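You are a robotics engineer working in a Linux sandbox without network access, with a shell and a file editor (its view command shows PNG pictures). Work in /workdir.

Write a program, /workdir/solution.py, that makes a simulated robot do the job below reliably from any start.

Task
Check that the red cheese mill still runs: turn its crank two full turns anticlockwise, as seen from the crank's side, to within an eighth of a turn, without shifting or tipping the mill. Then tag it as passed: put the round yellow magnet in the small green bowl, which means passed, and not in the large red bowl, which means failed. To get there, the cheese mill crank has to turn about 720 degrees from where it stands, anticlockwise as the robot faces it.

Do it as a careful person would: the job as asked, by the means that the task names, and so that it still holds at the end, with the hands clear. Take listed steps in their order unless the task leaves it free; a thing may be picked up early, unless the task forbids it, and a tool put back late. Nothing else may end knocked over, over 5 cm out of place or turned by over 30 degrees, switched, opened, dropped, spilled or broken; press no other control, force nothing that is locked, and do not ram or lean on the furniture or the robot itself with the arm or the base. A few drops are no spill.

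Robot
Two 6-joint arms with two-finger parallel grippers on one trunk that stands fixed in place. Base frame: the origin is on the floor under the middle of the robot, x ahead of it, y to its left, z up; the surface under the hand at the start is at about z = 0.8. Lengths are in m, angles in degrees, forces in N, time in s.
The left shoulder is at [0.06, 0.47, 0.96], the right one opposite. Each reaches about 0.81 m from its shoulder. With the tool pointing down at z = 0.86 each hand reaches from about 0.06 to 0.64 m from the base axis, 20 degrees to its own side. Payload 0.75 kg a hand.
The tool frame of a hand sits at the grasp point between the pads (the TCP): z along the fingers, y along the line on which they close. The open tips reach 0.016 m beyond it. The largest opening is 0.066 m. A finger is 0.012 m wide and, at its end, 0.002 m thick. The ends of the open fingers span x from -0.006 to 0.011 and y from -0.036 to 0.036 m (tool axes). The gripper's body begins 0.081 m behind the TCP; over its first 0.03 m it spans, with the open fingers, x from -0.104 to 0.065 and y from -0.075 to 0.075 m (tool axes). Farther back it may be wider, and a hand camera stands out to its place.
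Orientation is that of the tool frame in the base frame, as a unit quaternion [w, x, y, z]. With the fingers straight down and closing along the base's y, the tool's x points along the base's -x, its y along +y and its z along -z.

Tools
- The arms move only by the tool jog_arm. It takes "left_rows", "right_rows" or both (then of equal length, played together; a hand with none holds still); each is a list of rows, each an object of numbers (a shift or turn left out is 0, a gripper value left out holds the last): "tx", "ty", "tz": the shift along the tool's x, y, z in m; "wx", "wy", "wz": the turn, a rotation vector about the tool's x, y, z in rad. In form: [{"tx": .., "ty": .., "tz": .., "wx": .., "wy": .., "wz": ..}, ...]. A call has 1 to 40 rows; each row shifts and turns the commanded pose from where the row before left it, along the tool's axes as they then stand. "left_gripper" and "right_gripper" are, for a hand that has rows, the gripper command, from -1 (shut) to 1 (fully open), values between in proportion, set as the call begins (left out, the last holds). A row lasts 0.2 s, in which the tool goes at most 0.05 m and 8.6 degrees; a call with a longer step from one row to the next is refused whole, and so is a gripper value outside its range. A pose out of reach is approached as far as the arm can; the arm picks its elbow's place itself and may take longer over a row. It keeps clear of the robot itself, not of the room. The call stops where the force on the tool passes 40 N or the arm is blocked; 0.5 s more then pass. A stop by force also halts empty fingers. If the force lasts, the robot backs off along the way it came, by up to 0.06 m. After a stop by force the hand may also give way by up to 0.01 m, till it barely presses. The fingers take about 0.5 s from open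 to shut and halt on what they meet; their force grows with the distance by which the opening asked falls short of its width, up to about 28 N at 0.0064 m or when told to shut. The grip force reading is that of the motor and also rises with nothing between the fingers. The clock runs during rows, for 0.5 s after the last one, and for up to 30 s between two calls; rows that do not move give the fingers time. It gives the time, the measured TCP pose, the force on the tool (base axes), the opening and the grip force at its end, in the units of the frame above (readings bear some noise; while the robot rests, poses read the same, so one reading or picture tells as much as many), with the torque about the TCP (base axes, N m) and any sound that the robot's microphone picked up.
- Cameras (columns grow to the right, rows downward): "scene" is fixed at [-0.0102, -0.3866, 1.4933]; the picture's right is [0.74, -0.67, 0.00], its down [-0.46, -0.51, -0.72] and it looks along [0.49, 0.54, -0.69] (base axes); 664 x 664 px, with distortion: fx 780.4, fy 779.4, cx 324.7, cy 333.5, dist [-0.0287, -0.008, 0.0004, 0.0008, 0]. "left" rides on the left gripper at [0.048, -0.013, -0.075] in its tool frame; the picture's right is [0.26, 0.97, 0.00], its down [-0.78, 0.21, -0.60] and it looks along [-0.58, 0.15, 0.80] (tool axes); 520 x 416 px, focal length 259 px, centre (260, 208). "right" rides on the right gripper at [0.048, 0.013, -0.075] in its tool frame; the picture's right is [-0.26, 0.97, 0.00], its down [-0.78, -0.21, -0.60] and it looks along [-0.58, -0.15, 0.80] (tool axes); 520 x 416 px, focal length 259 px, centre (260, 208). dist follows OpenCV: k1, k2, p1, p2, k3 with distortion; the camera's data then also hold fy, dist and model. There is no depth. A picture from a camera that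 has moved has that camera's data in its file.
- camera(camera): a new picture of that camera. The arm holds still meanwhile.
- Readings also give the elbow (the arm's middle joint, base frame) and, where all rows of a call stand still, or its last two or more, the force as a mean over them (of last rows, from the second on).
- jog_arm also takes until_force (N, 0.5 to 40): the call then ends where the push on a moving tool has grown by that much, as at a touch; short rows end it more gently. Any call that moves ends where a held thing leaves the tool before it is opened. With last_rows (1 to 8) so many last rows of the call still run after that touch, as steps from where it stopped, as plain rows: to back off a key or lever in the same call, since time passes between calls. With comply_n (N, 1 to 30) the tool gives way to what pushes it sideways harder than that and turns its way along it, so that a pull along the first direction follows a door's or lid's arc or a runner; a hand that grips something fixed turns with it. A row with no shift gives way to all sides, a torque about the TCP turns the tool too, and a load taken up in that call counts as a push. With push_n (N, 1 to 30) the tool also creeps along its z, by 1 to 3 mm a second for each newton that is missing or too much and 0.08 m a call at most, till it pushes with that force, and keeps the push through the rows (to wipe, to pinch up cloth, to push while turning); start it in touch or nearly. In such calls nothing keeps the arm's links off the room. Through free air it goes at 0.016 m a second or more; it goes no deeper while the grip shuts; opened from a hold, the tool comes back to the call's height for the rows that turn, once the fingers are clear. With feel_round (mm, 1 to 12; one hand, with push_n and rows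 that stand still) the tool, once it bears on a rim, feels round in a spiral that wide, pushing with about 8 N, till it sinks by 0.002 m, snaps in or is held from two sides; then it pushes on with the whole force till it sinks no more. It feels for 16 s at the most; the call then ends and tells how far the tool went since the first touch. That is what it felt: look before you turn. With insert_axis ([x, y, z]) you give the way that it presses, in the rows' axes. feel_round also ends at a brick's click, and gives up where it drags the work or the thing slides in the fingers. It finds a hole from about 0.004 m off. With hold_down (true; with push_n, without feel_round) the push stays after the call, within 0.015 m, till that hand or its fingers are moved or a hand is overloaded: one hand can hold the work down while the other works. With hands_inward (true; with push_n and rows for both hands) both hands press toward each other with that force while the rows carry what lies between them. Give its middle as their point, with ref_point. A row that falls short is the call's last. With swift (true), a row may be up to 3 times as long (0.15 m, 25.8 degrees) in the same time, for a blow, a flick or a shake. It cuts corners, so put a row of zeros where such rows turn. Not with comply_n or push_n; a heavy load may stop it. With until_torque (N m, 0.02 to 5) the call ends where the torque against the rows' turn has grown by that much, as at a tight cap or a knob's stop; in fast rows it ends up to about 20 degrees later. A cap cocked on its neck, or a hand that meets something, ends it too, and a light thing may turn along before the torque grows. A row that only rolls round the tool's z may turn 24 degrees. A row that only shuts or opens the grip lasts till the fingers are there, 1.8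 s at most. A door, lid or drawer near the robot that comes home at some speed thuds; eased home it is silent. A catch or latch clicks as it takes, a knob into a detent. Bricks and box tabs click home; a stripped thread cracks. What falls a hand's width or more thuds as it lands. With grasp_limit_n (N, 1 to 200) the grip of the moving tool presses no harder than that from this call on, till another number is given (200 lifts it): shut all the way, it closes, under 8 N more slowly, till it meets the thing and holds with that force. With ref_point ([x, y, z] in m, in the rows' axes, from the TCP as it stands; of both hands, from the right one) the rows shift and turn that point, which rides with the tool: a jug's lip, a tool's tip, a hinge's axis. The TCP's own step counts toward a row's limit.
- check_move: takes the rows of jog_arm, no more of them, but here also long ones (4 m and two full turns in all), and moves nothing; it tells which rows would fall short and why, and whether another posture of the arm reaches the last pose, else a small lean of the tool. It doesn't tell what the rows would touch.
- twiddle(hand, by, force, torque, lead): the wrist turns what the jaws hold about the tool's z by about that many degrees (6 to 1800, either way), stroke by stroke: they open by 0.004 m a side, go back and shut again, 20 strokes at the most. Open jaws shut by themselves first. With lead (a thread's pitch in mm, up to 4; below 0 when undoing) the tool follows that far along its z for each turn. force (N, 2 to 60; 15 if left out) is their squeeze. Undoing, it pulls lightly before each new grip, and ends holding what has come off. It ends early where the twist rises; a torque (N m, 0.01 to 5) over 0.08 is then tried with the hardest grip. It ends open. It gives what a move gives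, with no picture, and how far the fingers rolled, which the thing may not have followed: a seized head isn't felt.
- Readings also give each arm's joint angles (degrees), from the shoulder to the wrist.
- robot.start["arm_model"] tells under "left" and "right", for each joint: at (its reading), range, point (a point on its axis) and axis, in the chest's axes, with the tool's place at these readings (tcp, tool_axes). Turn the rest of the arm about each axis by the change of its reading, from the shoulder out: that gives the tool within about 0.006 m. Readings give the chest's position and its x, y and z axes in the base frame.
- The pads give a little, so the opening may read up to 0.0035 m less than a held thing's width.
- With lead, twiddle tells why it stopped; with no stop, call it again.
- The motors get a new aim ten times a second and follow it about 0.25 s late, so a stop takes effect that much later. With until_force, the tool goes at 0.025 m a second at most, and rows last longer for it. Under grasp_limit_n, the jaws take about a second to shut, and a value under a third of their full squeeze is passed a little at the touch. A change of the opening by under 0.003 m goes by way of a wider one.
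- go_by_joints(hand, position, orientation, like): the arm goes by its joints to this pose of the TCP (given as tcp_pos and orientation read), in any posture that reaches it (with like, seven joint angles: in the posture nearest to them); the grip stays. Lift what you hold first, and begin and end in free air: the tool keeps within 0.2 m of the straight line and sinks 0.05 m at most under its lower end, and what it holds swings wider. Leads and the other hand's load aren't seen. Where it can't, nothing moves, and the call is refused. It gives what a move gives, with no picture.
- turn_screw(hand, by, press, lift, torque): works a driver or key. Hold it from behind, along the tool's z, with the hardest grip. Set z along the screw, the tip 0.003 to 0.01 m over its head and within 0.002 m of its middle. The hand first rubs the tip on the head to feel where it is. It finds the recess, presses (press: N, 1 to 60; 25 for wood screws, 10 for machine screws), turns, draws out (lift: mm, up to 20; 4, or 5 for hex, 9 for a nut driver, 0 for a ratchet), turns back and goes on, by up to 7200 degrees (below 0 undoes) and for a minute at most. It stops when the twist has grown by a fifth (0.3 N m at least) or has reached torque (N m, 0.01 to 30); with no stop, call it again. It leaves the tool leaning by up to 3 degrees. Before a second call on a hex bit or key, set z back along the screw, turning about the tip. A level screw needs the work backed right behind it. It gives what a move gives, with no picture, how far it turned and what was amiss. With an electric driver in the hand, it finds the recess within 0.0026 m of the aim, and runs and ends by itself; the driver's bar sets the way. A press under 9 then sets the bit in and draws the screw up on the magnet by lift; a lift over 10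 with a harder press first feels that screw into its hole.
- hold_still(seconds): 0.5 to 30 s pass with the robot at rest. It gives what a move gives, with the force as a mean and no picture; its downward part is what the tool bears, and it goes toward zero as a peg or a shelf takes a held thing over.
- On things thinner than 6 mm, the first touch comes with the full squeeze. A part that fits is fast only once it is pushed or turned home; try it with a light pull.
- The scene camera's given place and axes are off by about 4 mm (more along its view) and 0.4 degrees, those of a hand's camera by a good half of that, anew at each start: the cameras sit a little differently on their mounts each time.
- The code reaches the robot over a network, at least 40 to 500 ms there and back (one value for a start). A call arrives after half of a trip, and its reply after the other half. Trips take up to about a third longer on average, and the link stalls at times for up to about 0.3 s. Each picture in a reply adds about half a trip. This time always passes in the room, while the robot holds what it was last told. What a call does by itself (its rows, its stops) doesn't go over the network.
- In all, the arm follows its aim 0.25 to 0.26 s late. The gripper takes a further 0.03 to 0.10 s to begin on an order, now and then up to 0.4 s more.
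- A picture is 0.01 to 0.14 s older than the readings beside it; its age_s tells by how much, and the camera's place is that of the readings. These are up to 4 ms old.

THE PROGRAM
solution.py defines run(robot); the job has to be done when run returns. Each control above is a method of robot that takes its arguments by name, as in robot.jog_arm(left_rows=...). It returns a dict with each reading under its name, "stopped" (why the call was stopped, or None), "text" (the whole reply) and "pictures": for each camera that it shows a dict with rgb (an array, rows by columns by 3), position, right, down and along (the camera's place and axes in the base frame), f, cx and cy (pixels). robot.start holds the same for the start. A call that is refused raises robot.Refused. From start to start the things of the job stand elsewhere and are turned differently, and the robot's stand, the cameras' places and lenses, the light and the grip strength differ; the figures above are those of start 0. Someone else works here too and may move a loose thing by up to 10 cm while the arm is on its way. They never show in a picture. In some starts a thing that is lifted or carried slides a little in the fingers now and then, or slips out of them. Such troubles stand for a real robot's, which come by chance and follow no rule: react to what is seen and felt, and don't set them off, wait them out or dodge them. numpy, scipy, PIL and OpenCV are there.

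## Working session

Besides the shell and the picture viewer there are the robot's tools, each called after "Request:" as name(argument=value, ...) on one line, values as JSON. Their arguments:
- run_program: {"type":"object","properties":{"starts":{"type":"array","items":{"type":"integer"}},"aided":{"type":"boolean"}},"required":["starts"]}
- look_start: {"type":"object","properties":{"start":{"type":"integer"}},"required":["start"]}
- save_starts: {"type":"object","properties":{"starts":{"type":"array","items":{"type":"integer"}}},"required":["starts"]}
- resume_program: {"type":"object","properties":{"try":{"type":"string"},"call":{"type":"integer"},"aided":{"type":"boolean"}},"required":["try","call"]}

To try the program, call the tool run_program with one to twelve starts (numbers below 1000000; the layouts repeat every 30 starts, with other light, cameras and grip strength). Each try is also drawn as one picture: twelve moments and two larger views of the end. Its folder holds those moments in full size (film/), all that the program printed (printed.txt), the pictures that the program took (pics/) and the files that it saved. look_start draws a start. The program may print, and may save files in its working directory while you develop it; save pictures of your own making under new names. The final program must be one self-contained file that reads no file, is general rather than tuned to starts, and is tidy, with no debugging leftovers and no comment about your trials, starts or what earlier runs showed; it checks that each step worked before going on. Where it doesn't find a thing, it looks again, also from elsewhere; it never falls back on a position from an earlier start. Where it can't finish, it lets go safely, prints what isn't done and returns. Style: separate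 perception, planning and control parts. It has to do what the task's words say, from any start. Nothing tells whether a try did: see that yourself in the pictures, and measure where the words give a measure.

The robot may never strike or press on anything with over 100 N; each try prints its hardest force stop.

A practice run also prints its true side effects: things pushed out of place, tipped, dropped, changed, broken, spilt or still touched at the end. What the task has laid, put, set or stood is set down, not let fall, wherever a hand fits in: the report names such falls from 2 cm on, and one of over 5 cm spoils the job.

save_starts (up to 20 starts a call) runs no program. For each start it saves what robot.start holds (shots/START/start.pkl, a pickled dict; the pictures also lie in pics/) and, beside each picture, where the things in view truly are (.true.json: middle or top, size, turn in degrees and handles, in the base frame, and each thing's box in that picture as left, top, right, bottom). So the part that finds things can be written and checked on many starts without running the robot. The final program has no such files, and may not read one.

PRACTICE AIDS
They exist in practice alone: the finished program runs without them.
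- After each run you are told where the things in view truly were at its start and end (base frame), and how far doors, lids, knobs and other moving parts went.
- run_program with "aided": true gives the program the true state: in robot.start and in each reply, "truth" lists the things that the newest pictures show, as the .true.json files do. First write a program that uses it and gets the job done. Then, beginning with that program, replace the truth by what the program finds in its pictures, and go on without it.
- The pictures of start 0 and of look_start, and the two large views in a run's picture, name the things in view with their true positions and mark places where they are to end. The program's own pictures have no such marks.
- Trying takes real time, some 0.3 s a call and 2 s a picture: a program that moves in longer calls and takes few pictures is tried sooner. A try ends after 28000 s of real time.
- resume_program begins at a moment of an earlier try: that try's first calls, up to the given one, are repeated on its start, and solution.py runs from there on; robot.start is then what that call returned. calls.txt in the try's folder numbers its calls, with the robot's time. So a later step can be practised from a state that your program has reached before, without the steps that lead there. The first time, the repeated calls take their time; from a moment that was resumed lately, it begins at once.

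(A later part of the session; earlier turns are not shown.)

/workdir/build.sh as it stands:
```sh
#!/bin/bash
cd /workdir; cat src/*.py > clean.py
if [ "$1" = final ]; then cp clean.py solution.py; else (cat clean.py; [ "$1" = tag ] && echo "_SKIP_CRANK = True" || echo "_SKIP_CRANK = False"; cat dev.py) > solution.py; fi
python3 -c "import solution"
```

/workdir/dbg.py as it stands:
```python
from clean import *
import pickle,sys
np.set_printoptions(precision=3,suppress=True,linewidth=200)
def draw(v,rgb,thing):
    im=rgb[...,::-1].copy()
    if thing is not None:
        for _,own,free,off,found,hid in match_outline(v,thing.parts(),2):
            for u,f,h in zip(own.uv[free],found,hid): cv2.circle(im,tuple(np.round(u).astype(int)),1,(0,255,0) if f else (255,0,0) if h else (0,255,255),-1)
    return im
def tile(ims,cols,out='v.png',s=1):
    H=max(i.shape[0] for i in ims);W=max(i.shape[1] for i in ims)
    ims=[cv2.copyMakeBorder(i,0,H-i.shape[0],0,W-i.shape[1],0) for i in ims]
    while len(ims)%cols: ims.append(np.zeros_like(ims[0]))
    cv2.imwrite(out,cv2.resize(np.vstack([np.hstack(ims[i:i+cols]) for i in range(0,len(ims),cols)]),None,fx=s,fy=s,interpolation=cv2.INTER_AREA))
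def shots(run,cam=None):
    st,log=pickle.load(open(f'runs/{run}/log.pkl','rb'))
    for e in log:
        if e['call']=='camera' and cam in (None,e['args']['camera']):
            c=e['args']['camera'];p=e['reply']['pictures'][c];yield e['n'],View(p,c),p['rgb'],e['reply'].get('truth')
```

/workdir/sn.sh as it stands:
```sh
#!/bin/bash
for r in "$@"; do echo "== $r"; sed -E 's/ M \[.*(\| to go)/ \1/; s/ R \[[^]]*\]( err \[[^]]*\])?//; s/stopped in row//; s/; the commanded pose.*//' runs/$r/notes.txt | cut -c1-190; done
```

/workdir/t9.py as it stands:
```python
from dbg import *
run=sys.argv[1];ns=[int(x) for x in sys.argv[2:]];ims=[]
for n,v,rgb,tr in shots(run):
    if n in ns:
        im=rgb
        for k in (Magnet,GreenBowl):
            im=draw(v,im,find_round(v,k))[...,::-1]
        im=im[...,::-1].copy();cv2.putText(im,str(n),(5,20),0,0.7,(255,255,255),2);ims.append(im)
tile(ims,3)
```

Request:
run_program(starts=[57,58,87,59,84,76,72,77,71,92], aided=true)

```text
start 57: the program ran to its end; ended at 74 s after 33 calls; force stops 0; side effects: none; picture: runs/025_start57/film.png
truly, at the start (base frame, m): cheese mill crank middle [0.482, 0.15, 0.9], turned to -0.0 degrees (shut 0.0, open 360.0); fridge magnet middle [0.376, -0.058, 0.804], turned 113.0 degrees; ramekin middle [0.566, -0.077, 0.821], turned 32.0 degrees; mixing bowl middle [0.54, -0.334, 0.836], turned 90.0 degrees; rotary cheese mill middle [0.56, 0.144, 0.923], turned 180.0 degrees
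truly, at the end (base frame, m): cheese mill crank middle [0.482, 0.15, 0.9], turned to -0.0 degrees (shut 0.0, open 360.0); fridge magnet middle [0.572, -0.084, 0.808], turned -59.0 degrees; ramekin middle [0.57, -0.084, 0.821], turned 23.0 degrees; rotary cheese mill middle [0.56, 0.144, 0.923], turned 180.0 degrees; mixing bowl middle [0.54, -0.334, 0.836], turned 90.0 degrees
truly, parts that move: cheese mill crank turns from 0 (shut) to 360 (open) degrees: -0 at the start, -0 to -0 on the way, -0 at the end; dog walking cupboard door turns from 0 (shut) to 88 (open) degrees: 0 at the start, 0 to 0 on the way, 0 at the end
Done: the crank has turned 0 degrees and the magnet lies in the green bowl.

start 58: the program ran to its end; ended at 68 s after 31 calls; force stops 0; side effects: none; picture: runs/025_start58/film.png
truly, at the start (base frame, m): cheese mill crank middle [0.482, 0.15, 0.9], turned to -0.0 degrees (shut 0.0, open 360.0); fridge magnet middle [0.405, -0.056, 0.804], turned -150.0 degrees; ramekin middle [0.538, -0.082, 0.821], turned 9.0 degrees; rotary cheese mill middle [0.56, 0.144, 0.923], turned 180.0 degrees; mixing bowl middle [0.588, -0.28, 0.836], turned 90.0 degrees
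truly, at the end (base frame, m): cheese mill crank middle [0.482, 0.15, 0.9], turned to -0.0 degrees (shut 0.0, open 360.0); fridge magnet middle [0.546, -0.067, 0.814], turned -96.0 degrees; ramekin middle [0.537, -0.08, 0.821], turned 11.0 degrees; rotary cheese mill middle [0.56, 0.144, 0.923], turned 180.0 degrees
truly, parts that move: cheese mill crank turns from 0 (shut) to 360 (open) degrees: -0 at the start, -0 to -0 on the way, -0 at the end; dog walking cupboard door turns from 0 (shut) to 88 (open) degrees: 0 at the start, 0 to 0 on the way, 0 at the end
Done: the crank has turned 0 degrees and the magnet lies in the green bowl.

start 87: the program ran to its end; ended at 83 s after 35 calls; force stops 0; side effects: none; picture: runs/025_start87/film.png
truly, at the start (base frame, m): cheese mill crank middle [0.482, 0.15, 0.9], turned to -0.0 degrees (shut 0.0, open 360.0); fridge magnet middle [0.376, -0.058, 0.804], turned 113.0 degrees; ramekin middle [0.566, -0.077, 0.821], turned 32.0 degrees; rotary cheese mill middle [0.56, 0.144, 0.923], turned -180.0 degrees; mixing bowl middle [0.54, -0.334, 0.836], turned 90.0 degrees
truly, at the end (base frame, m): cheese mill crank middle [0.482, 0.15, 0.9], turned to -0.0 degrees (shut 0.0, open 360.0); fridge magnet middle [0.575, -0.079, 0.808], turned -47.0 degrees; ramekin middle [0.571, -0.078, 0.821], turned 20.0 degrees; rotary cheese mill middle [0.56, 0.144, 0.923], turned -180.0 degrees; mixing bowl middle [0.54, -0.334, 0.836], turned 90.0 degrees
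truly, parts that move: cheese mill crank turns from 0 (shut) to 360 (open) degrees: -0 at the start, -0 to -0 on the way, -0 at the end; dog walking cupboard door turns from 0 (shut) to 88 (open) degrees: 0 at the start, 0 to 0 on the way, 0 at the end
Done: the crank has turned 0 degrees and the magnet lies in the green bowl.

start 59: the program ran to its end; ended at 51 s after 23 calls; force stops 0; side effects: none; picture: runs/025_start59/film.png
truly, at the start (base frame, m): cheese mill crank middle [0.532, 0.15, 0.9], turned to -0.0 degrees (shut 0.0, open 360.0); fridge magnet middle [0.419, -0.214, 0.804], turned -160.0 degrees; ramekin middle [0.595, -0.099, 0.821], turned -100.0 degrees; rotary cheese mill middle [0.61, 0.144, 0.923], turned 180.0 degrees; mixing bowl middle [0.59, -0.441, 0.836], turned 90.0 degrees
truly, at the end (base frame, m): cheese mill crank middle [0.532, 0.15, 0.9], turned to -0.0 degrees (shut 0.0, open 360.0); fridge magnet middle [0.594, -0.099, 0.808], turned 52.0 degrees; ramekin middle [0.595, -0.099, 0.821], turned -100.0 degrees
truly, parts that move: cheese mill crank turns from 0 (shut) to 360 (open) degrees: -0 at the start, -0 to -0 on the way, -0 at the end
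Done: the crank has turned 0 degrees and the magnet lies in the green bowl.

start 84: the program ran to its end; ended at 61 s after 30 calls; force stops 0; side effects: none; picture: runs/025_start84/film.png
truly, at the start (base frame, m): cheese mill crank middle [0.432, 0.1, 0.9], turned to -0.0 degrees (shut 0.0, open 360.0); fridge magnet middle [0.307, 0.018, 0.804], turned -33.0 degrees; ramekin middle [0.42, -0.083, 0.821], turned -44.0 degrees; rotary cheese mill middle [0.51, 0.094, 0.923], turned 180.0 degrees; mixing bowl middle [0.49, -0.257, 0.836], turned 90.0 degrees
truly, at the end (base frame, m): cheese mill crank middle [0.432, 0.1, 0.9], turned to -0.0 degrees (shut 0.0, open 360.0); fridge magnet middle [0.421, -0.078, 0.808], turned 12.0 degrees; ramekin middle [0.419, -0.08, 0.821], turned -41.0 degrees; mixing bowl middle [0.49, -0.257, 0.836], turned 90.0 degrees; rotary cheese mill middle [0.51, 0.094, 0.923], turned 180.0 degrees
truly, parts that move: cheese mill crank turns from 0 (shut) to 360 (open) degrees: -0 at the start, -0 to -0 on the way, -0 at the end; dog walking cupboard door turns from 0 (shut) to 88 (open) degrees: 0 at the start, 0 to 0 on the way, 0 at the end
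Done: the crank has turned 0 degrees and the magnet lies in the green bowl.

start 76: the program ran to its end; ended at 57 s after 26 calls; force stops 0; side effects: none; picture: runs/025_start76/film.png
truly, at the start (base frame, m): cheese mill crank middle [0.482, 0.15, 0.9], turned to -0.0 degrees (shut 0.0, open 360.0); fridge magnet middle [0.5, -0.234, 0.804], turned 115.0 degrees; ramekin middle [0.489, -0.112, 0.821], turned -109.0 degrees; rotary cheese mill middle [0.56, 0.144, 0.923], turned 180.0 degrees; mixing bowl middle [0.54, -0.454, 0.836], turned 90.0 degrees
truly, at the end (base frame, m): cheese mill crank middle [0.482, 0.15, 0.9], turned to -0.0 degrees (shut 0.0, open 360.0); fridge magnet middle [0.485, -0.107, 0.808], turned 143.0 degrees; ramekin middle [0.485, -0.109, 0.821], turned -110.0 degrees; rotary cheese mill middle [0.56, 0.144, 0.923], turned 180.0 degrees
truly, parts that move: cheese mill crank turns from 0 (shut) to 360 (open) degrees: -0 at the start, -0 to -0 on the way, -0 at the end
Done: the crank has turned 0 degrees and the magnet lies in the green bowl.

start 72: the program ran to its end; ended at 76 s after 29 calls; force stops 0; side effects: none; picture: runs/025_start72/film.png
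truly, at the start (base frame, m): cheese mill crank middle [0.432, 0.2, 0.9], turned to -0.0 degrees (shut 0.0, open 360.0); fridge magnet middle [0.398, 0.128, 0.804], turned -147.0 degrees; ramekin middle [0.35, -0.017, 0.821], turned 70.0 degrees; mixing bowl middle [0.49, -0.175, 0.836], turned 90.0 degrees; rotary cheese mill middle [0.51, 0.194, 0.923], turned -180.0 degrees
truly, at the end (base frame, m): cheese mill crank middle [0.432, 0.2, 0.9], turned to -0.0 degrees (shut 0.0, open 360.0); fridge magnet middle [0.347, -0.022, 0.808], turned -43.0 degrees; ramekin middle [0.347, -0.016, 0.821], turned 74.0 degrees; rotary cheese mill middle [0.51, 0.194, 0.923], turned -180.0 degrees; mixing bowl middle [0.49, -0.175, 0.836], turned 90.0 degrees
truly, parts that move: cheese mill crank turns from 0 (shut) to 360 (open) degrees: -0 at the start, -0 to -0 on the way, -0 at the end; dog walking cupboard door turns from 0 (shut) to 88 (open) degrees: 0 at the start, 0 to 0 on the way, 0 at the end
Done: the crank has turned 0 degrees and the magnet lies in the green bowl.

start 77: the program ran to its end; ended at 71 s after 35 calls; force stops 0; side effects: none; picture: runs/025_start77/film.png
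truly, at the start (base frame, m): cheese mill crank middle [0.432, 0.2, 0.9], turned to -0.0 degrees (shut 0.0, open 360.0); fridge magnet middle [0.434, 0.01, 0.804], turned 30.0 degrees; ramekin middle [0.591, 0.026, 0.821], turned -136.0 degrees; rotary cheese mill middle [0.51, 0.194, 0.923], turned 180.0 degrees; mixing bowl middle [0.564, -0.23, 0.836], turned 90.0 degrees
truly, at the end (base frame, m): cheese mill crank middle [0.432, 0.2, 0.9], turned to -0.0 degrees (shut 0.0, open 360.0); fridge magnet middle [0.594, 0.03, 0.808], turned 53.0 degrees; ramekin middle [0.591, 0.026, 0.821], turned -136.0 degrees; rotary cheese mill middle [0.51, 0.194, 0.923], turned 180.0 degrees
truly, parts that move: cheese mill crank turns from 0 (shut) to 360 (open) degrees: -0 at the start, -0 to -0 on the way, -0 at the end
Done: the crank has turned 0 degrees and the magnet lies in the green bowl.

start 71: the program ran to its end; ended at 83 s after 34 calls; force stops 0; side effects: none; picture: runs/025_start71/film.png
truly, at the start (base frame, m): cheese mill crank middle [0.432, 0.2, 0.9], turned to -0.0 degrees (shut 0.0, open 360.0); fridge magnet middle [0.29, -0.085, 0.804], turned -146.0 degrees; ramekin middle [0.528, 0.035, 0.821], turned -25.0 degrees; mixing bowl middle [0.49, -0.169, 0.836], turned 90.0 degrees; rotary cheese mill middle [0.51, 0.194, 0.923], turned -180.0 degrees
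truly, at the end (base frame, m): cheese mill crank middle [0.432, 0.2, 0.9], turned to -0.0 degrees (shut 0.0, open 360.0); fridge magnet middle [0.531, 0.041, 0.808], turned 59.0 degrees; ramekin middle [0.528, 0.035, 0.821], turned -25.0 degrees; rotary cheese mill middle [0.51, 0.194, 0.923], turned -180.0 degrees; mixing bowl middle [0.49, -0.169, 0.836], turned 90.0 degrees
truly, parts that move: cheese mill crank turns from 0 (shut) to 360 (open) degrees: -0 at the start, -0 to -0 on the way, -0 at the end; dog walking cupboard door turns from 0 (shut) to 88 (open) degrees: 0 at the start, 0 to 0 on the way, 0 at the end
Done: the crank has turned 0 degrees and the magnet lies in the green bowl.

start 92: the program ran to its end; ended at 79 s after 32 calls; force stops 0; side effects: none; picture: runs/025_start92/film.png
truly, at the start (base frame, m): cheese mill crank middle [0.432, 0.15, 0.9], turned to -0.0 degrees (shut 0.0, open 360.0); fridge magnet middle [0.344, -0.059, 0.804], turned 55.0 degrees; ramekin middle [0.505, -0.034, 0.821], turned 42.0 degrees; rotary cheese mill middle [0.51, 0.144, 0.923], turned -180.0 degrees; mixing bowl middle [0.563, -0.28, 0.836], turned 90.0 degrees
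truly, at the end (base frame, m): cheese mill crank middle [0.432, 0.15, 0.9], turned to -0.0 degrees (shut 0.0, open 360.0); fridge magnet middle [0.502, -0.037, 0.808], turned 117.0 degrees; ramekin middle [0.505, -0.037, 0.821], turned 42.0 degrees; rotary cheese mill middle [0.51, 0.144, 0.923], turned -180.0 degrees
truly, parts that move: cheese mill crank turns from 0 (shut) to 360 (open) degrees: -0 at the start, -0 to -0 on the way, -0 at the end; dog walking cupboard door turns from 0 (shut) to 88 (open) degrees: 0 at the start, 0 to 0 on the way, 0 at the end
Done: the crank has turned 0 degrees and the magnet lies in the green bowl.
```

```bash
cd /workdir && for s in 57 58 87 59 76 77; do ./sn.sh 025_start$s | grep -A14 "grip 0.0 " | grep -v "cpu\|0.066" | cut -c1-150; done; python3 t23.py 'runs/025_*'
```

```text
  #16 grip 0.0 -> 0.0282 [ 0.3813 -0.0576  0.816 ] [3.7, 5.2, 7.8]
  reach R GreenBowl az -160 lean -30 merit -27 room 29 cost 20
#20 t=48 right GreenBowl,MillBody off [ -4. -12.  -3.] w 0.0283 | to go tool [-10.   9.  81.] dz -75 F [5.3, 7.4, -2.2] z 0.9104 
#22 t=50 right GreenBowl,MillBody off [ -6. -11.  -4.] w 0.0283 | to go tool [-8. -5. 64.] dz -59 F [2.8, 2.9, 5.2] z 0.8934 
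#24 t=52 right GreenBowl,MillBody off [ -6. -11.  -3.] w 0.0283 | to go tool [ 1. -2. 54.] dz -46 F [-10.7, -10.2, 1.4] z 0.8808 
#26 t=54 right GreenBowl off [ -7. -10.  -3.] w 0.0283 | to go tool [ 1. -1. 29.] dz -25 F [-18.7, -15.1, 1.9] z 0.8601 
  #28 grip 0.036 -> 0.0358 [ 0.5761 -0.0709  0.8346] [-4.3, -2.2, 3.7]
#30 t=62 right GreenBowl,Magnet,MillBody off [ -0. -18.  -2.] w 0.0358 | to go tool [ 6. 10. 72.] dz -59 F [18.6, 16.2, -3.3] z 0.8949 TAGGED
  #14 grip 0.0 -> 0.0282 [ 0.4068 -0.0554  0.818 ] [4.0, 5.5, 8.3]
  reach R GreenBowl az 50 lean 20 merit -18 room 31 cost 17
#17 t=40 right GreenBowl off [-3. 16.  2.] w 0.0282 | to go tool [-7. 16. 86.] dz -78 F [-15.1, -11.1, -0.5] z 0.9159 
#19 t=43 right GreenBowl off [-4. 15. -0.] w 0.0282 | to go tool [ 1. -1. 80.] dz -76 F [-21.5, -16.4, -3.8] z 0.9113 
#21 t=46 right GreenBowl off [-4. 14. -1.] w 0.0282 | to go tool [ 2. -2. 56.] dz -53 F [-19.5, -16.7, -1.2] z 0.8883 
#23 t=49 right GreenBowl off [-3. 14. -1.] w 0.0282 | to go tool [ 4. -1. 30.] dz -30 F [-13.0, -10.3, 1.2] z 0.8653 
#25 t=51 right GreenBowl off [-2. 13. -1.] w 0.0283 | to go tool [-2. -0. 25.] dz -23 F [23.2, 18.4, -1.6] z 0.8584 
  #27 grip 0.036 -> 0.0365 [ 0.5471 -0.0694  0.8405] [-7.3, -7.0, 2.3]
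#29 t=59 right GreenBowl,Magnet off [-4. 17.  0.] w 0.0365 | to go tool [-4.  5. 74.] dz -68 F [23.1, 18.6, -1.1] z 0.9045 TAGGED
  #21 grip 0.0 -> 0.0288 [ 0.3749 -0.0603  0.8158] [7.8, 9.9, 11.6]
  reach R GreenBowl az -150 lean -25 merit -26 room 28 cost 18
#24 t=56 right GreenBowl,MillBody off [-0. -3.  0.] w 0.0283 | to go tool [-2.  8. 82.] dz -76 F [-18.3, -15.6, -0.5] z 0.9117 
#26 t=58 right GreenBowl,MillBody off [-2. -2. -0.] w 0.0283 | to go tool [-3. -4. 55.] dz -51 F [-20.0, -15.9, 0.0] z 0.8866 
#28 t=60 right GreenBowl off [-3. -1.  0.] w 0.0283 | to go tool [-2. -1. 33.] dz -31 F [-15.6, -14.2, 1.3] z 0.8673 
  #30 grip 0.036 -> 0.0363 [ 0.5749 -0.0702  0.8347] [-13.3, -9.7, 0.7]
#32 t=69 right GreenBowl,Magnet off [ 5. -4.  1.] w 0.0363 | to go tool [ 7.  7. 73.] dz -63 F [23.1, 17.9, -2.6] z 0.9002 TAGGED
  #16 grip 0.0 -> 0.0281 [ 0.4269 -0.2234  0.8163] [-0.3, -1.7, 8.3]
  reach R GreenBowl az -170 lean -30 merit -26 room 48 cost 20
  STOP 18  32 (right hand): the held thing left the tool
  FAILED the right arm was stopped:  32 (right hand): the held thing left the tool
  FAILED the magnet is not in the fingers
#21 t=48 scene GreenBowl,Magnet,MillBody,RedBowl off [  9. -15.  -7.] w 0.0659 M [ 0.587 -0.094] err [-7.  5.] G [ 0.588 -0.091] err [-7.  8.] TAGGED
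  #13 grip 0.0 -> 0.0283 [ 0.4986 -0.2324  0.8202] [-6.8, -4.3, 7.7]
  reach R GreenBowl az 40 lean 10 merit -13 room 32 cost 13
#16 t=37 right GreenBowl off [-9.  6.  6.] w 0.0283 | to go tool [-3.  8. 78.] dz -76 F [-17.5, -15.8, -3.2] z 0.913 
#18 t=39 right GreenBowl off [-9.  5.  5.] w 0.0283 | to go tool [ 2. -2. 57.] dz -57 F [-15.4, -15.2, -1.2] z 0.8926 
#20 t=42 right GreenBowl off [-9.  4.  5.] w 0.0283 | to go tool [ 3. -2. 32.] dz -32 F [-0.1, 0.9, 4.5] z 0.8678 
  #22 grip 0.036 -> 0.0365 [ 0.488  -0.1051  0.8307] [4.2, 1.9, 5.4]
#24 t=50 right GreenBowl,Magnet off [-12.   9.   6.] w 0.0365 | to go tool [-5.  7. 70.] dz -69 F [-0.8, -1.3, -9.5] z 0.9054 TAGGED
  #22 grip 0.0 -> 0.0284 [ 0.4783 -0.0347  0.8173] [-10.7, -10.8, 7.2]
  reach R GreenBowl az 40 lean 50 merit -38 room 27 cost 32
#25 t=50 right GreenBowl off [ 1.  3. -2.] w 0.0283 | to go tool [ 6.  6. 85.] dz -59 F [-14.3, -14.6, 1.5] z 0.9103 
#27 t=53 right GreenBowl off [ 1.  3. -1.] w 0.0283 | to go tool [-1.  1. 53.] dz -33 F [-14.5, -17.7, 1.4] z 0.8853 
#29 t=54 right GreenBowl off [ 3.  4. -2.] w 0.0283 | to go tool [-2. -0. 33.] dz -20 F [-18.8, -17.3, 1.9] z 0.8711 
  #31 grip 0.036 -> 0.0362 [0.5938 0.0324 0.849 ] [-10.8, -10.7, -1.5]
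#33 t=63 right GreenBowl off [-0.  2. -1.] w 0.0362 | to go tool [-4.  1. 73.] dz -44 F [16.9, 17.8, -4.1] z 0.8965 TAGGED
025_start57 r az -160 lean -30 down [ 2. -2. 31.] [0.1 0.2 0. ] up [ -2.  -1. -41.] nudge [ 1. -8.] magnet [ 3. -9.]
025_start58 r az   50 lean  20 down [-5. -0. 21.] [ 0.3 -1.  -0.1] up [  0.  -1. -49.] nudge [1. 2.] magnet [17.  3.]
025_start71 r az -150 lean -40 down [-1. -1. 32.] [ 0.2 -0.   0.1] up [ -4.  -1. -45.] nudge [0. 0.] magnet [6. 4.]
025_start72 l az  -60 lean  10 down [-1.  5. 31.] [-0.5 -0.  -0.5] up [ -0.   1. -42.] nudge [-2. -2.] magnet [ 3. -5.]
025_start76 r az   40 lean  10 down [ 5. -2. 36.] [0.  0.4 0.3] up [  7.  -3. -40.] nudge [-1.  5.] magnet [0. 6.]
025_start77 r az   40 lean  50 down [-1. -1. 34.] [0.1 0.  0.1] up [  3.  -0. -43.] nudge [0. 0.] magnet [5. 1.]
025_start84 r az   30 lean  10 down [ 1. -1. 33.] [-0.2  0.1  0.2] up [  1.  -0. -44.] nudge [1. 3.] magnet [3. 4.]
025_start87 r az -150 lean -26 down [-1. -0. 36.] [ 0.  -0.6  0.1] up [ -4.  -1. -38.] nudge [ 4. -3.] magnet [ 7. -6.]
025_start92 r az   40 lean  20 down [-0.  0. 32.] [ 0.4  0.1 -0.2] up [ -1.   0. -42.] nudge [-2. -2.] magnet [-4. -0.]
```

```bash
cd /workdir && python3 t9.py 025_start57 24 26 30 && cp v.png v2.png && python3 t9.py 025_start58 21 25 29 && python3 -c "
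import cv2,numpy as np
cv2.imwrite('v.png',np.vstack([cv2.imread('v2.png'),cv2.imread('v.png')]))"
```

```text
(no output)
```

View /workdir/v.png

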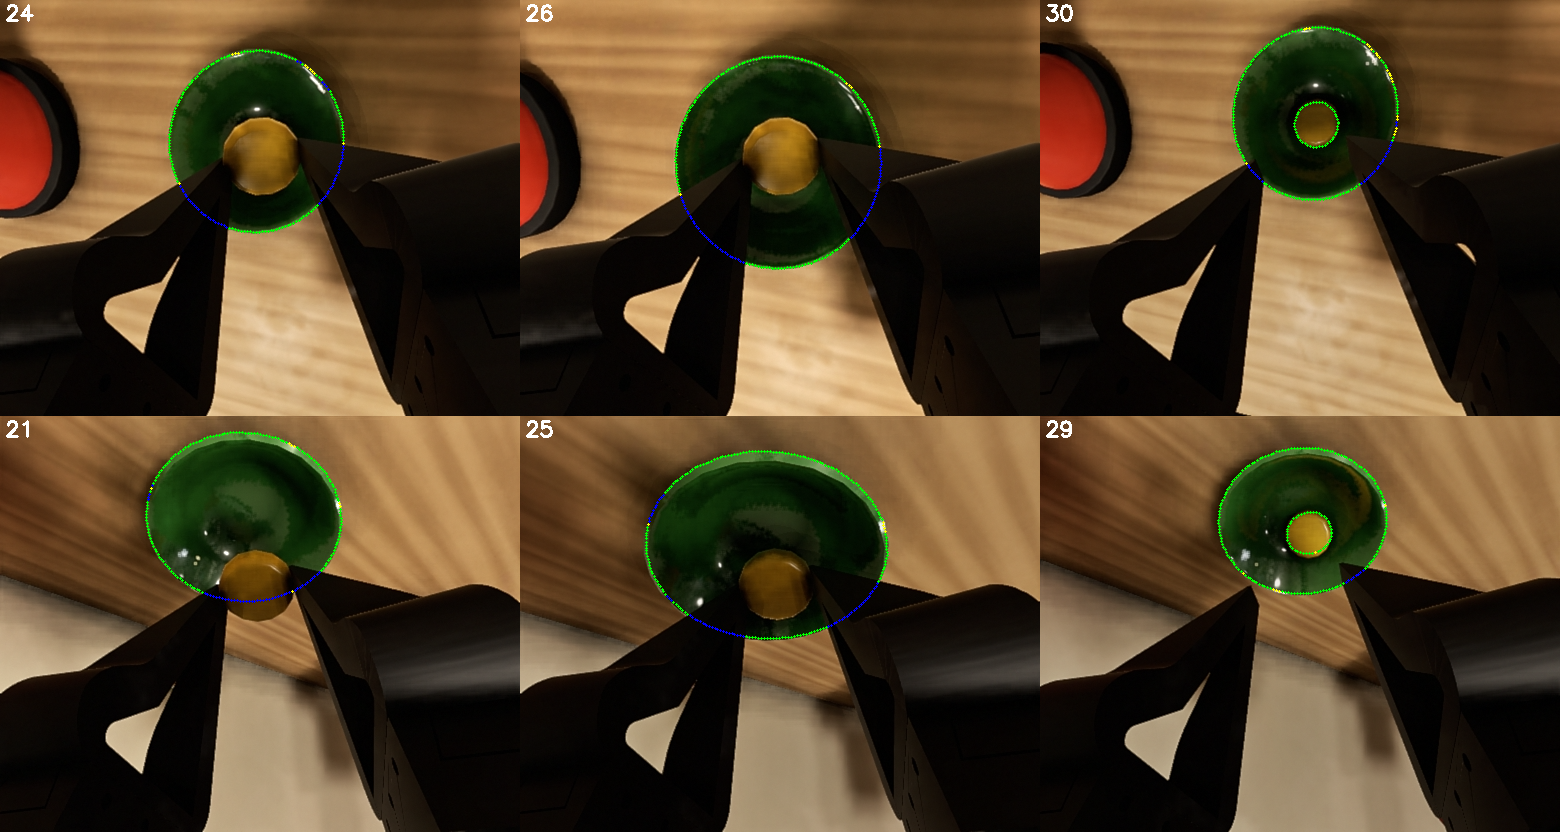

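```bash
cd /workdir && ./build.sh final && wc -l solution.py && cat src/30_view.py src/40_find.py
```

```text
1380 solution.py
# ======================================================================================
# Perception: pictures and outline fitting
# ======================================================================================

def soft(x, low, high):
    return np.clip((x - low) / (high - low), 0, 1).astype(np.float32)


def sample(image, uv):
    flat = uv.reshape(len(uv), -1, 2).astype(np.float32)
    return cv2.remap(image, flat, None, cv2.INTER_LINEAR).reshape(uv.shape[:-1])


class View:
    """One picture: its camera, and per colour how far each pixel is of it or clearly is not."""

    def __init__(self, picture, camera):
        self.on_hand = camera != "scene"
        self.origin = np.array(picture["position"], float)
        self.axes = np.array([picture["right"], picture["down"], picture["along"]], float)
        self.focal = np.array([picture["f"], picture.get("fy", picture["f"])])
        self.centre = np.array([picture["cx"], picture["cy"]])
        self.dist = np.array(picture.get("dist", np.zeros(5)), float)
        self.size = np.array(picture["rgb"].shape[1::-1])
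        self.classify(picture["rgb"])

    def classify(self, rgb):
        """Black may be the robot in front of a thing, and yellow the magnet in front of the green bowl."""
        rgb = cv2.GaussianBlur(rgb[..., :3].astype(np.float32), (0, 0), 0.8)
        r, g, b = cv2.split(rgb)
        self.brightness = rgb.max(axis=2) / np.float32(np.percentile(rgb.max(axis=2), 80))
        greenness = (2 * g - r - b) / (r + g + b + 20)
        greenness -= np.clip(np.median(greenness[self.brightness > 0.5]), -0.06, 0.06)
        warmth = (r - g) / (r + g + 12)
        lack_of_blue = np.log((g + 3) / (b + 3)) + 0.55 * np.minimum(self.brightness, 1.2)
        of_nearby_peak = (g - b) / np.maximum(cv2.dilate(g - b, np.ones((7, 7))), 1)
        self.inside = {
            "red": soft(-greenness, 0.10, 0.20) * soft(self.brightness, 0.12, 0.25),
            "yellow": soft(lack_of_blue, 1.3, 1.6) * soft(warmth, -0.02, 0.02) * soft(-warmth, -0.38, -0.3)
            * soft(of_nearby_peak, 0.4, 0.66),
            "green": soft(greenness, 0.08, 0.18) * soft(-warmth, 0.0, 0.12),
        }
        lit = np.maximum.reduce([soft(self.brightness, 0.2, 0.36), self.inside["red"], self.inside["green"]])
        self.outside = {colour: lit * (1 - share) for colour, share in self.inside.items()}
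        shade = np.maximum(soft(self.brightness, 0.12, 0.22), soft((r - b) / (r + b + 8), 0.45, 0.6))
        for colour in ("yellow", "green"):
            self.outside[colour] = np.maximum(lit, shade) * (1 - self.inside[colour])
        magnet = cv2.dilate(self.inside["yellow"], np.ones((5, 5)))
        self.outside["green"] *= 1 - magnet
        self.cover = {"black": 1 - lit, "red": 1 - lit, "yellow": 1 - lit, "green": np.maximum(1 - lit, magnet)}

    def project(self, points):
        """Pixels and depths of points."""
        local = (np.asarray(points) - self.origin) @ self.axes.T
        depth = local[..., 2]
        xy = local[..., :2] / np.maximum(depth, 1e-3)[..., None]
        if self.dist.any():
            k1, k2, p1, p2, k3 = self.dist
            x, y = np.clip(xy[..., 0], -1, 1), np.clip(xy[..., 1], -1, 1)
            r2 = x * x + y * y
            gain = r2 * (k1 + r2 * (k2 + r2 * k3))
            xy = xy + np.stack([x * gain + 2 * p1 * x * y + p2 * (r2 + 2 * x * x),
                                y * gain + 2 * p2 * x * y + p1 * (r2 + 2 * y * y)], axis=-1)
        return xy * self.focal + self.centre, depth

    def ray(self, uv):
        xy = (np.asarray(uv, float) - self.centre) / self.focal
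        xy = xy / (1 + self.dist[0] * (xy @ xy))
        return unit(np.append(xy, 1.0) @ self.axes)

    def shows(self, uv, margin=0):
        return ((uv >= margin) & (uv <= self.size - 1 - margin)).all(axis=-1)

    def at(self, image, points):
        return sample(image, self.project(points)[0])


class Silhouette:
    """The outline of one convex part in a view, sampled every few pixels."""

    def __init__(self, view, points, spacing=3.0):
        uv, depth = view.project(points)
        ahead = np.flatnonzero(depth > 0.01)
        if len(ahead) < 4:
            ahead = np.arange(len(points))
            uv = uv + 1e5
        order = ahead[cv2.convexHull(uv[ahead].astype(np.float32), returnPoints=False).ravel()]
        self.area = cv2.contourArea(uv[order].astype(np.float32))
        sides = np.roll(uv[order], -1, axis=0) - uv[order]
        lengths = np.linalg.norm(sides, axis=1) + 1e-9
        self.side_normals = np.column_stack([sides[:, 1], -sides[:, 0]]) / lengths[:, None]
        self.side_offsets = (uv[order] * self.side_normals).sum(axis=1)
        run = np.append(0, np.cumsum(np.minimum(lengths, 600)))
        at = np.arange(0, run[-1], spacing)
        side = np.searchsorted(run, at, side="right") - 1
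        self.first, self.second = order[side], np.roll(order, -1)[side]
        self.share = ((at - run[side]) / np.diff(run)[side])[:, None]
        self.normals = self.side_normals[side]
        self.uv = view.project(self.on(points))[0]

    def on(self, points):
        """The sampled places on the same part in another pose."""
        return points[self.first] * (1 - self.share) + points[self.second] * self.share

    def beyond(self, uv):
        """How many pixels these places lie outside the outline."""
        return (uv @ self.side_normals.T - self.side_offsets).max(axis=1)


def find_edges(view, colour, uv, normals, reach):
    """Along each normal: the offset of the colour's edge, if one was found, if it may be hidden."""
    band = 6
    steps = np.arange(-2 * reach - band, 2 * reach + band + 1) / 2
    line = uv[:, None] + steps[None, :, None] * normals[:, None]

    def either_side(image):
        total = np.cumsum(np.pad(sample(image, line), ((0, 0), (1, 0))), axis=1)
        means = (total[:, band:] - total[:, :-band]) / band
        return means[:, :-band - 1], means[:, band + 1:]

    if colour == "black":
        before, after = either_side(view.brightness)
        score = soft((after - before) / (after + before + 0.1), 0.05, 0.25) * soft(-before, -0.65, -0.45)
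        score += 0.2 * (after - before)
    else:
        score = either_side(view.inside[colour])[0] * either_side(view.outside[colour])[1]
    offsets = steps[band:-band]
    best = np.argmax(score - 0.25 * np.abs(offsets) / reach, axis=1)
    found = score[np.arange(len(best)), best] > 0.4
    hidden = sample(view.cover[colour], uv + 3 * normals) > 0.5
    return offsets[best], found, hidden & ~found


def match_outline(view, parts, reach):
    """For each part: its silhouette and the samples that no other part covers, with their edges."""
    silhouettes = [Silhouette(view, part.points) for part in parts]
    matches = []
    for index, (part, own) in enumerate(zip(parts, silhouettes)):
        free = view.shows(own.uv, 4)
        for other in silhouettes:
            if other is not own and not part.in_front:
                free &= other.beyond(own.uv) > 2
        free = np.flatnonzero(free)
        if len(free):
            edges = find_edges(view, part.colour, own.uv[free], own.normals[free], reach)
            matches.append((index, own, free) + edges)
    return matches


@dataclass(frozen=True)
class Fit:
    """A thing fitted to a view, with the counts of outline samples for and against it."""
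    thing: Thing
    support: int
    against: int

    def agreement(self):
        return self.support / max(self.support + self.against, 1)


def judge(view, thing):
    support = against = 0
    for *_, found, hidden in match_outline(view, thing.parts(), 2):
        support += int(found.sum())
        against += int((~found & ~hidden).sum())
    return Fit(thing, support, against)


def fit_outline(view, guess, spread, reaches, about):
    """Move the guess till its outline lies on the picture's edges.

    spread is how far the guess may be off: in shift (3), in turn (3) and in crank angle.
    """
    spread = np.asarray(spread, float)
    loose = np.flatnonzero(spread)
    nudges = np.diag(spread)[loose] * 0.01
    change = np.zeros(len(spread))
    for reach in reaches:
        parts = guess.moved(change, about).parts()
        nudged = [guess.moved(change + nudge, about).parts() for nudge in nudges]
        normal_matrix, gradient = np.eye(len(loose)), -change[loose] / spread[loose]
        for index, own, free, offsets, found, _ in match_outline(view, parts, reach):
            used, offsets = free[found], offsets[found]
            shifted = view.project([own.on(other[index].points)[used] for other in nudged])[0]
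            slopes = ((shifted - own.uv[used]) * own.normals[used]).sum(axis=2).T / 0.01
            weights = min(0.2, 2.0 / reach ** 1.5) / (1 + (offsets / (0.5 * reach)) ** 2) ** 2
            normal_matrix += slopes.T @ (slopes * weights[:, None])
            gradient += slopes.T @ (weights * offsets)
        change[loose] += np.linalg.solve(normal_matrix, gradient) * spread[loose]
    return judge(view, guess.moved(change, about))


# ======================================================================================
# Perception: finding the mill
# ======================================================================================

WIDE_SEARCH = (40, 30, 22, 16, 12, 8, 6, 4, 3, 3)
FINE_SEARCH = (8, 6, 4, 3, 3)


def fit_mill(view, guess, shift, tilt, yaw, crank=0.0, reaches=WIDE_SEARCH):
    """A hand camera's own errors turn the whole scene about the wrist, which lies behind it."""
    about = view.origin - 0.1 * view.axes[2] if view.on_hand else guess.p
    tilt = tilt if view.on_hand else 0.4
    return fit_outline(view, guess, [shift] * 3 + [tilt, tilt, yaw, crank], reaches, about)


def mill_guesses(view, count=4):
    """The places on the counter at which the mill's middle lines best cover red."""
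    core = np.array([[0, -0.03, z] for z in np.arange(0.025, 0.13, 0.015)]
                    + [[0, y, MillBody.SHAFT_Z] for y in np.arange(-0.035, 0.06, 0.015)]
                    + [[0, 0.015, z] for z in np.arange(0.18, 0.24, 0.015)])
    xs, ys = np.meshgrid(np.arange(0.3, 0.85, 0.01), np.arange(-0.5, 0.6, 0.01))
    places = np.column_stack([xs.ravel(), ys.ravel(), np.full(xs.size, COUNTER_Z)])
    evidence = cv2.GaussianBlur(view.inside["red"] - 0.5 * view.outside["red"], (0, 0), 3)
    scored = []
    for lift in (-0.02, 0.0, 0.02) if view.on_hand else (0.0,):
        score = sample(evidence, view.project(places[:, None] + core + lift * UP)[0]).mean(axis=1)
        for _ in range(count):
            best = np.argmax(score)
            if score[best] > 0.2:
                scored.append((score[best], places[best] + lift * UP))
            score[np.linalg.norm(places - places[best], axis=1) < 0.05] = -1
    scored.sort(key=lambda pair: -pair[0])
    return [MillBody(place, turn(UP, yaw)) for _, place in scored[:2 * count] for yaw in (0, -25, 25)]


def mill_body_at(view, guess, shift=0.015, yaw=3.0):
    """The mill's body if it shows, upright, near the guess; else None."""
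    fit = fit_mill(view, MillBody(guess.p, guess.R), shift, 3.0, yaw)
    upright = fit.thing.R[2, 2] > np.cos(np.radians(15))
    return fit.thing if upright and fit.support >= 80 and fit.agreement() >= 0.7 else None


def find_mill_body(view, guess=None):
    """The mill's body, tried at the guess first and then anywhere on the counter; or None."""
    body = None if guess is None else mill_body_at(view, guess)
    for other in mill_guesses(view) if body is None else []:
        body = body or mill_body_at(view, other, 0.03, 12.0)
    return body


def crank_score(view, mill, angle):
    """How well the black knob and the steel rod show at this angle; about 1.5 at best."""
    knob = Silhouette(view, mill.knob_points(angle))
    if view.shows(knob.uv, 4).mean() < 0.6:
        return -1.0
    offsets, found, _ = find_edges(view, "black", knob.uv, knob.normals, 4)
    cap = mill.knob(angle) + ring(0, [-0.018, 0, 0], 0.005, 12) @ mill.R.T
    cap_is_light = soft(np.median(view.at(view.brightness, cap)), 0.35, 0.7)
    rod, across = mill.rod_points(angle), 0.008 * mill.radial(angle + 90)
    one_side, middle, other_side = (view.at(view.inside["red"], rod + side * across) for side in (-1, 0, 1))
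    rod_shows = ((one_side + other_side) / 2 - middle).mean()
    return (found * (1 - np.abs(offsets) / 8)).mean() - cap_is_light + 0.5 * rod_shows


def find_mill(view, guess, expected, within):
    """The mill with its crank, whose angle is sought around the expected one; or None."""
    body = find_mill_body(view, guess)
    if body is None:
        return None
    mill = Mill(body.p, body.R, expected)
    angle = max(expected + np.arange(-within, within, 2.0), key=lambda a: crank_score(view, mill, a))
    mill = fit_mill(view, replace(mill, angle=angle), 0.005, 1.5, 1.5, 5.0, FINE_SEARCH).thing
    return mill if crank_score(view, mill, mill.angle) > 0.6 else None
```

```bash
cd /workdir && cat src/55_crankplan.py src/80_crank.py; awk 'length>120' solution.py; python3 -m pyflakes solution.py 2>&1 | head
```

```text
# ======================================================================================
# Planning: the crank
# ======================================================================================

ROLL_LIMIT = 171.0
MIDDLE_ROLL = -25.0
FORK_MIDDLE, OFF_FINGER, ON_FINGER = 0.0, 0.011, 0.021


def knob_place(angle, side):
    """Where the knob is to lie in the tool frame, side being its place between the fingers.

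    The finger slides a little outward while the knob rises and inward after it has passed the top,
    so that the friction between them steadies the mill instead of twisting it.
    """
    return np.array([0.005 * np.cos(np.radians(angle + 15)), side, 0.0])


class CrankPlanner:
    """Leads the open fingers round the crank's circle, by the wrist's joints alone if it can."""

    def __init__(self, kinematics, mill, q):
        self.kinematics, self.mill, self.roll = kinematics, mill, q[5]
        self.p, self.R = kinematics.forward(q)
        self.wrist = kinematics.wrist_of(self.p, self.R)

    def knob_in_hand(self, standoff=0.0):
        return self.R.T @ (self.mill.knob(self.mill.angle) + standoff * self.mill.axis() - self.p)

    def miss(self, standoff):
        """How far the fork is from standing so far before the knob."""
        return np.linalg.norm(self.knob_in_hand(standoff) - knob_place(self.mill.angle, FORK_MIDDLE))

    def wrist_on_shaft(self, standoff=0.0):
        length = np.linalg.norm([0, ON_FINGER, 0] - self.kinematics.wrist_in_tool)
        return self.mill.hub() + self.mill.axis() * (np.sqrt(length ** 2 - Mill.CRANK_RADIUS ** 2) + standoff)

    def wrist_astray(self):
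        miss = self.mill.R.T @ (self.wrist - self.wrist_on_shaft())
        return abs(miss[0]) > 0.007 or np.linalg.norm(miss[1:]) > 0.022

    def knob_astray(self):
        """How far the knob lies outward of its place on the finger."""
        return self.knob_in_hand()[0] - knob_place(self.mill.angle, ON_FINGER)[0]

    def joints(self, angle, in_hand, wrist, near_roll, standoff=0.0):
        """Joint angles that have the knob at in_hand, and the roll that would set the finger square.

        Where a joint's limit is in the way, the roll stops at it or the wrist yields toward the knob.
        """
        kinematics, mill = self.kinematics, self.mill
        own = frame(in_hand - kinematics.wrist_in_tool, [1, 0, 0])
        knob = mill.knob(angle) + standoff * mill.axis()
        for give in np.arange(0.0, 0.061, 0.005):
            place, lead, square = wrist + give * mill.radial(angle), 0.0, None
            for _ in range(2):
                R = frame(knob - place, mill.radial(angle + lead)) @ own.T
                q = kinematics.inverse(place - R @ kinematics.wrist_in_tool, R, flipped=True)
                if q is None:
                    raise Failed("the crank is out of reach")
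                roll = near_roll + wrap(q[5] - near_roll)
                square = roll if square is None else square
                q[5] = np.clip(roll, -ROLL_LIMIT, ROLL_LIMIT)
                lead = q[5] - roll
            if kinematics.allows(q):
                return q, square
        raise Failed("the crank is out of reach")

    def fork_before_knob(self, standoff):
        """With the roll that leaves room for a stroke."""
        in_hand = knob_place(self.mill.angle, FORK_MIDDLE)
        return [self.joints(self.mill.angle, in_hand, self.wrist_on_shaft(standoff), MIDDLE_ROLL, standoff)[0]]

    def let_go(self):
        """Take the finger off the knob."""
        x, y, z = self.knob_in_hand()
        return [self.joints(self.mill.angle, np.array([x, min(y, OFF_FINGER), z]), self.wrist, self.roll)[0]]

    def reseat(self):
        """Put the finger right while it is off the knob, so that it does not drag the mill."""
        wrist = self.wrist_on_shaft() if self.wrist_astray() else self.wrist
        in_hand = knob_place(self.mill.angle, OFF_FINGER)
        return self.let_go() + [self.joints(self.mill.angle, in_hand, wrist, self.roll)[0]]

    def push(self, step):
        """The path that pushes the knob on, the angle that it reaches, and if the roll has run out."""
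        path, roll, astray = [], self.roll, np.array([self.knob_astray(), 0, 0])
        for share in np.linspace(0, 1, 7)[1:]:
            angle = self.mill.angle + share * step
            q, roll = self.joints(angle, knob_place(angle, ON_FINGER) + (1 - share) * astray, self.wrist, roll)
            path.append(q)
            if roll > ROLL_LIMIT:
                break
        return path, angle, roll > ROLL_LIMIT


# ======================================================================================
# Control: turning the crank
# ======================================================================================

class CrankJob:
    """Turns the crank in strokes, each as long as the wrist can roll, and looks after every step."""

    STEP = 30.0
    CLOSE_ENOUGH = 6.0
    ALLOWED_ERROR = 20.0
    MOST_STROKES = 10
    CLEAR = 0.065
    STAGING = (np.array([0.26, 0.15, 1.06]), leaning(0, 65))
    VIEWPOINTS = [(np.array([0.26, y, z]), leaning(azimuth, 65))
                  for y, z, azimuth in ((0.15, 0.97, 0), (0.05, 0.97, -10), (0.25, 0.97, 5), (0.1, 1.03, 0))]

    def __init__(self, arm):
        self.arm = arm
        self.mill = self.first = None

    def turned(self):
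        return 0.0 if self.first is None else self.mill.angle - self.first.angle

    def left_to_turn(self):
        return WANTED_TURN - self.turned()

    def planner(self):
        return CrankPlanner(self.arm.kinematics, self.mill, self.arm.joints())

    def go_to(self, pose):
        self.arm.follow([self.arm.kinematics.inverse(*pose, flipped=True)])

    def track(self, expected, within):
        """Look at the mill again. False if it or its crank does not show."""
        mill = find_mill(self.arm.look(self.arm.side), self.mill, expected, within)
        self.mill = mill or self.mill
        return mill is not None

    def watch(self, expected, within):
        if not self.track(expected, within):
            raise Failed("the crank is not where it should be")

    def survey(self):
        """Find the mill from well back, looking along the counter from several places."""
        for pose in self.VIEWPOINTS:
            self.go_to(pose)
            if self.track(0.0 if self.mill is None else self.mill.angle, 180):
                return
        raise Failed("the mill's crank was not found")

    def engage(self):
        """Bring the open fingers round the knob by stages, each of them checked by a look."""
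        for standoff, step, tolerance in ((self.CLEAR, 0.021, 0.02), (0.045, 0.008, 0.01), (0.0, 0.006, 0.014)):
            for _ in range(3):
                self.arm.follow(self.planner().fork_before_knob(standoff), step)
                self.watch(self.mill.angle, 60)
                miss = self.planner().miss(standoff)
                if miss < tolerance or (miss > 0.03 and standoff < self.CLEAR):
                    break
            if miss >= tolerance:
                raise Failed("the fingers do not line up with the knob")

    def stroke(self):
        roll_has_run_out = False
        while not roll_has_run_out and self.left_to_turn() > self.CLOSE_ENOUGH:
            planner = self.planner()
            if abs(planner.knob_astray()) > 0.0045 or planner.wrist_astray():
                self.arm.follow(planner.reseat(), 0.004)
                self.watch(self.mill.angle, 20)
            before = self.mill.angle
            path, angle, roll_has_run_out = self.planner().push(min(self.STEP, self.left_to_turn()))
            self.arm.follow(path, 0.006)
            self.watch(angle, 20)
            if not roll_has_run_out and self.mill.angle - before < 0.3 * (angle - before):
                raise Failed("the crank does not follow the finger")

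    def disengage(self):
        """Take the finger off the knob and draw back along the shaft."""
        planner = self.planner()
        ahead = (planner.p - self.mill.hub()) @ self.mill.axis()
        if ahead < 0.03:
            self.arm.move(planner.p + 0.008 * planner.R[:, 1], planner.R, 0.004)
        p, R = self.arm.pose()
        self.arm.move(p + max(self.CLEAR - ahead, 0.0) * self.mill.axis(), R, 0.008)

    def turn(self):
        trouble = "too many strokes"
        for _ in range(self.MOST_STROKES):
            try:
                self.engage()
                self.stroke()
            except Failed as failure:
                trouble = failure
            self.disengage()
            if not self.track(self.mill.angle, 180):
                self.survey()
            if self.left_to_turn() < -2 * self.ALLOWED_ERROR:
                raise Failed("the crank went too far")
            if self.left_to_turn() < self.ALLOWED_ERROR:
                return
        raise Failed(trouble)

    def run(self):
        """The fingers can only point level at the mill with the wrist flipped."""
        self.arm.change_posture(*self.STAGING, flipped=True)
        try:
            self.survey()
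            self.first = self.mill
            self.turn()
            self.survey()
        finally:
            self.go_to(self.STAGING)
            self.arm.change_posture(*self.arm.rest, flipped=False)
        shift = np.linalg.norm((self.mill.hub() - self.first.hub())[:2])
        if shift > 0.02:
            print(f"The mill stands {shift:.2f} m from where it was.")
python3.13: No module named pyflakes
```

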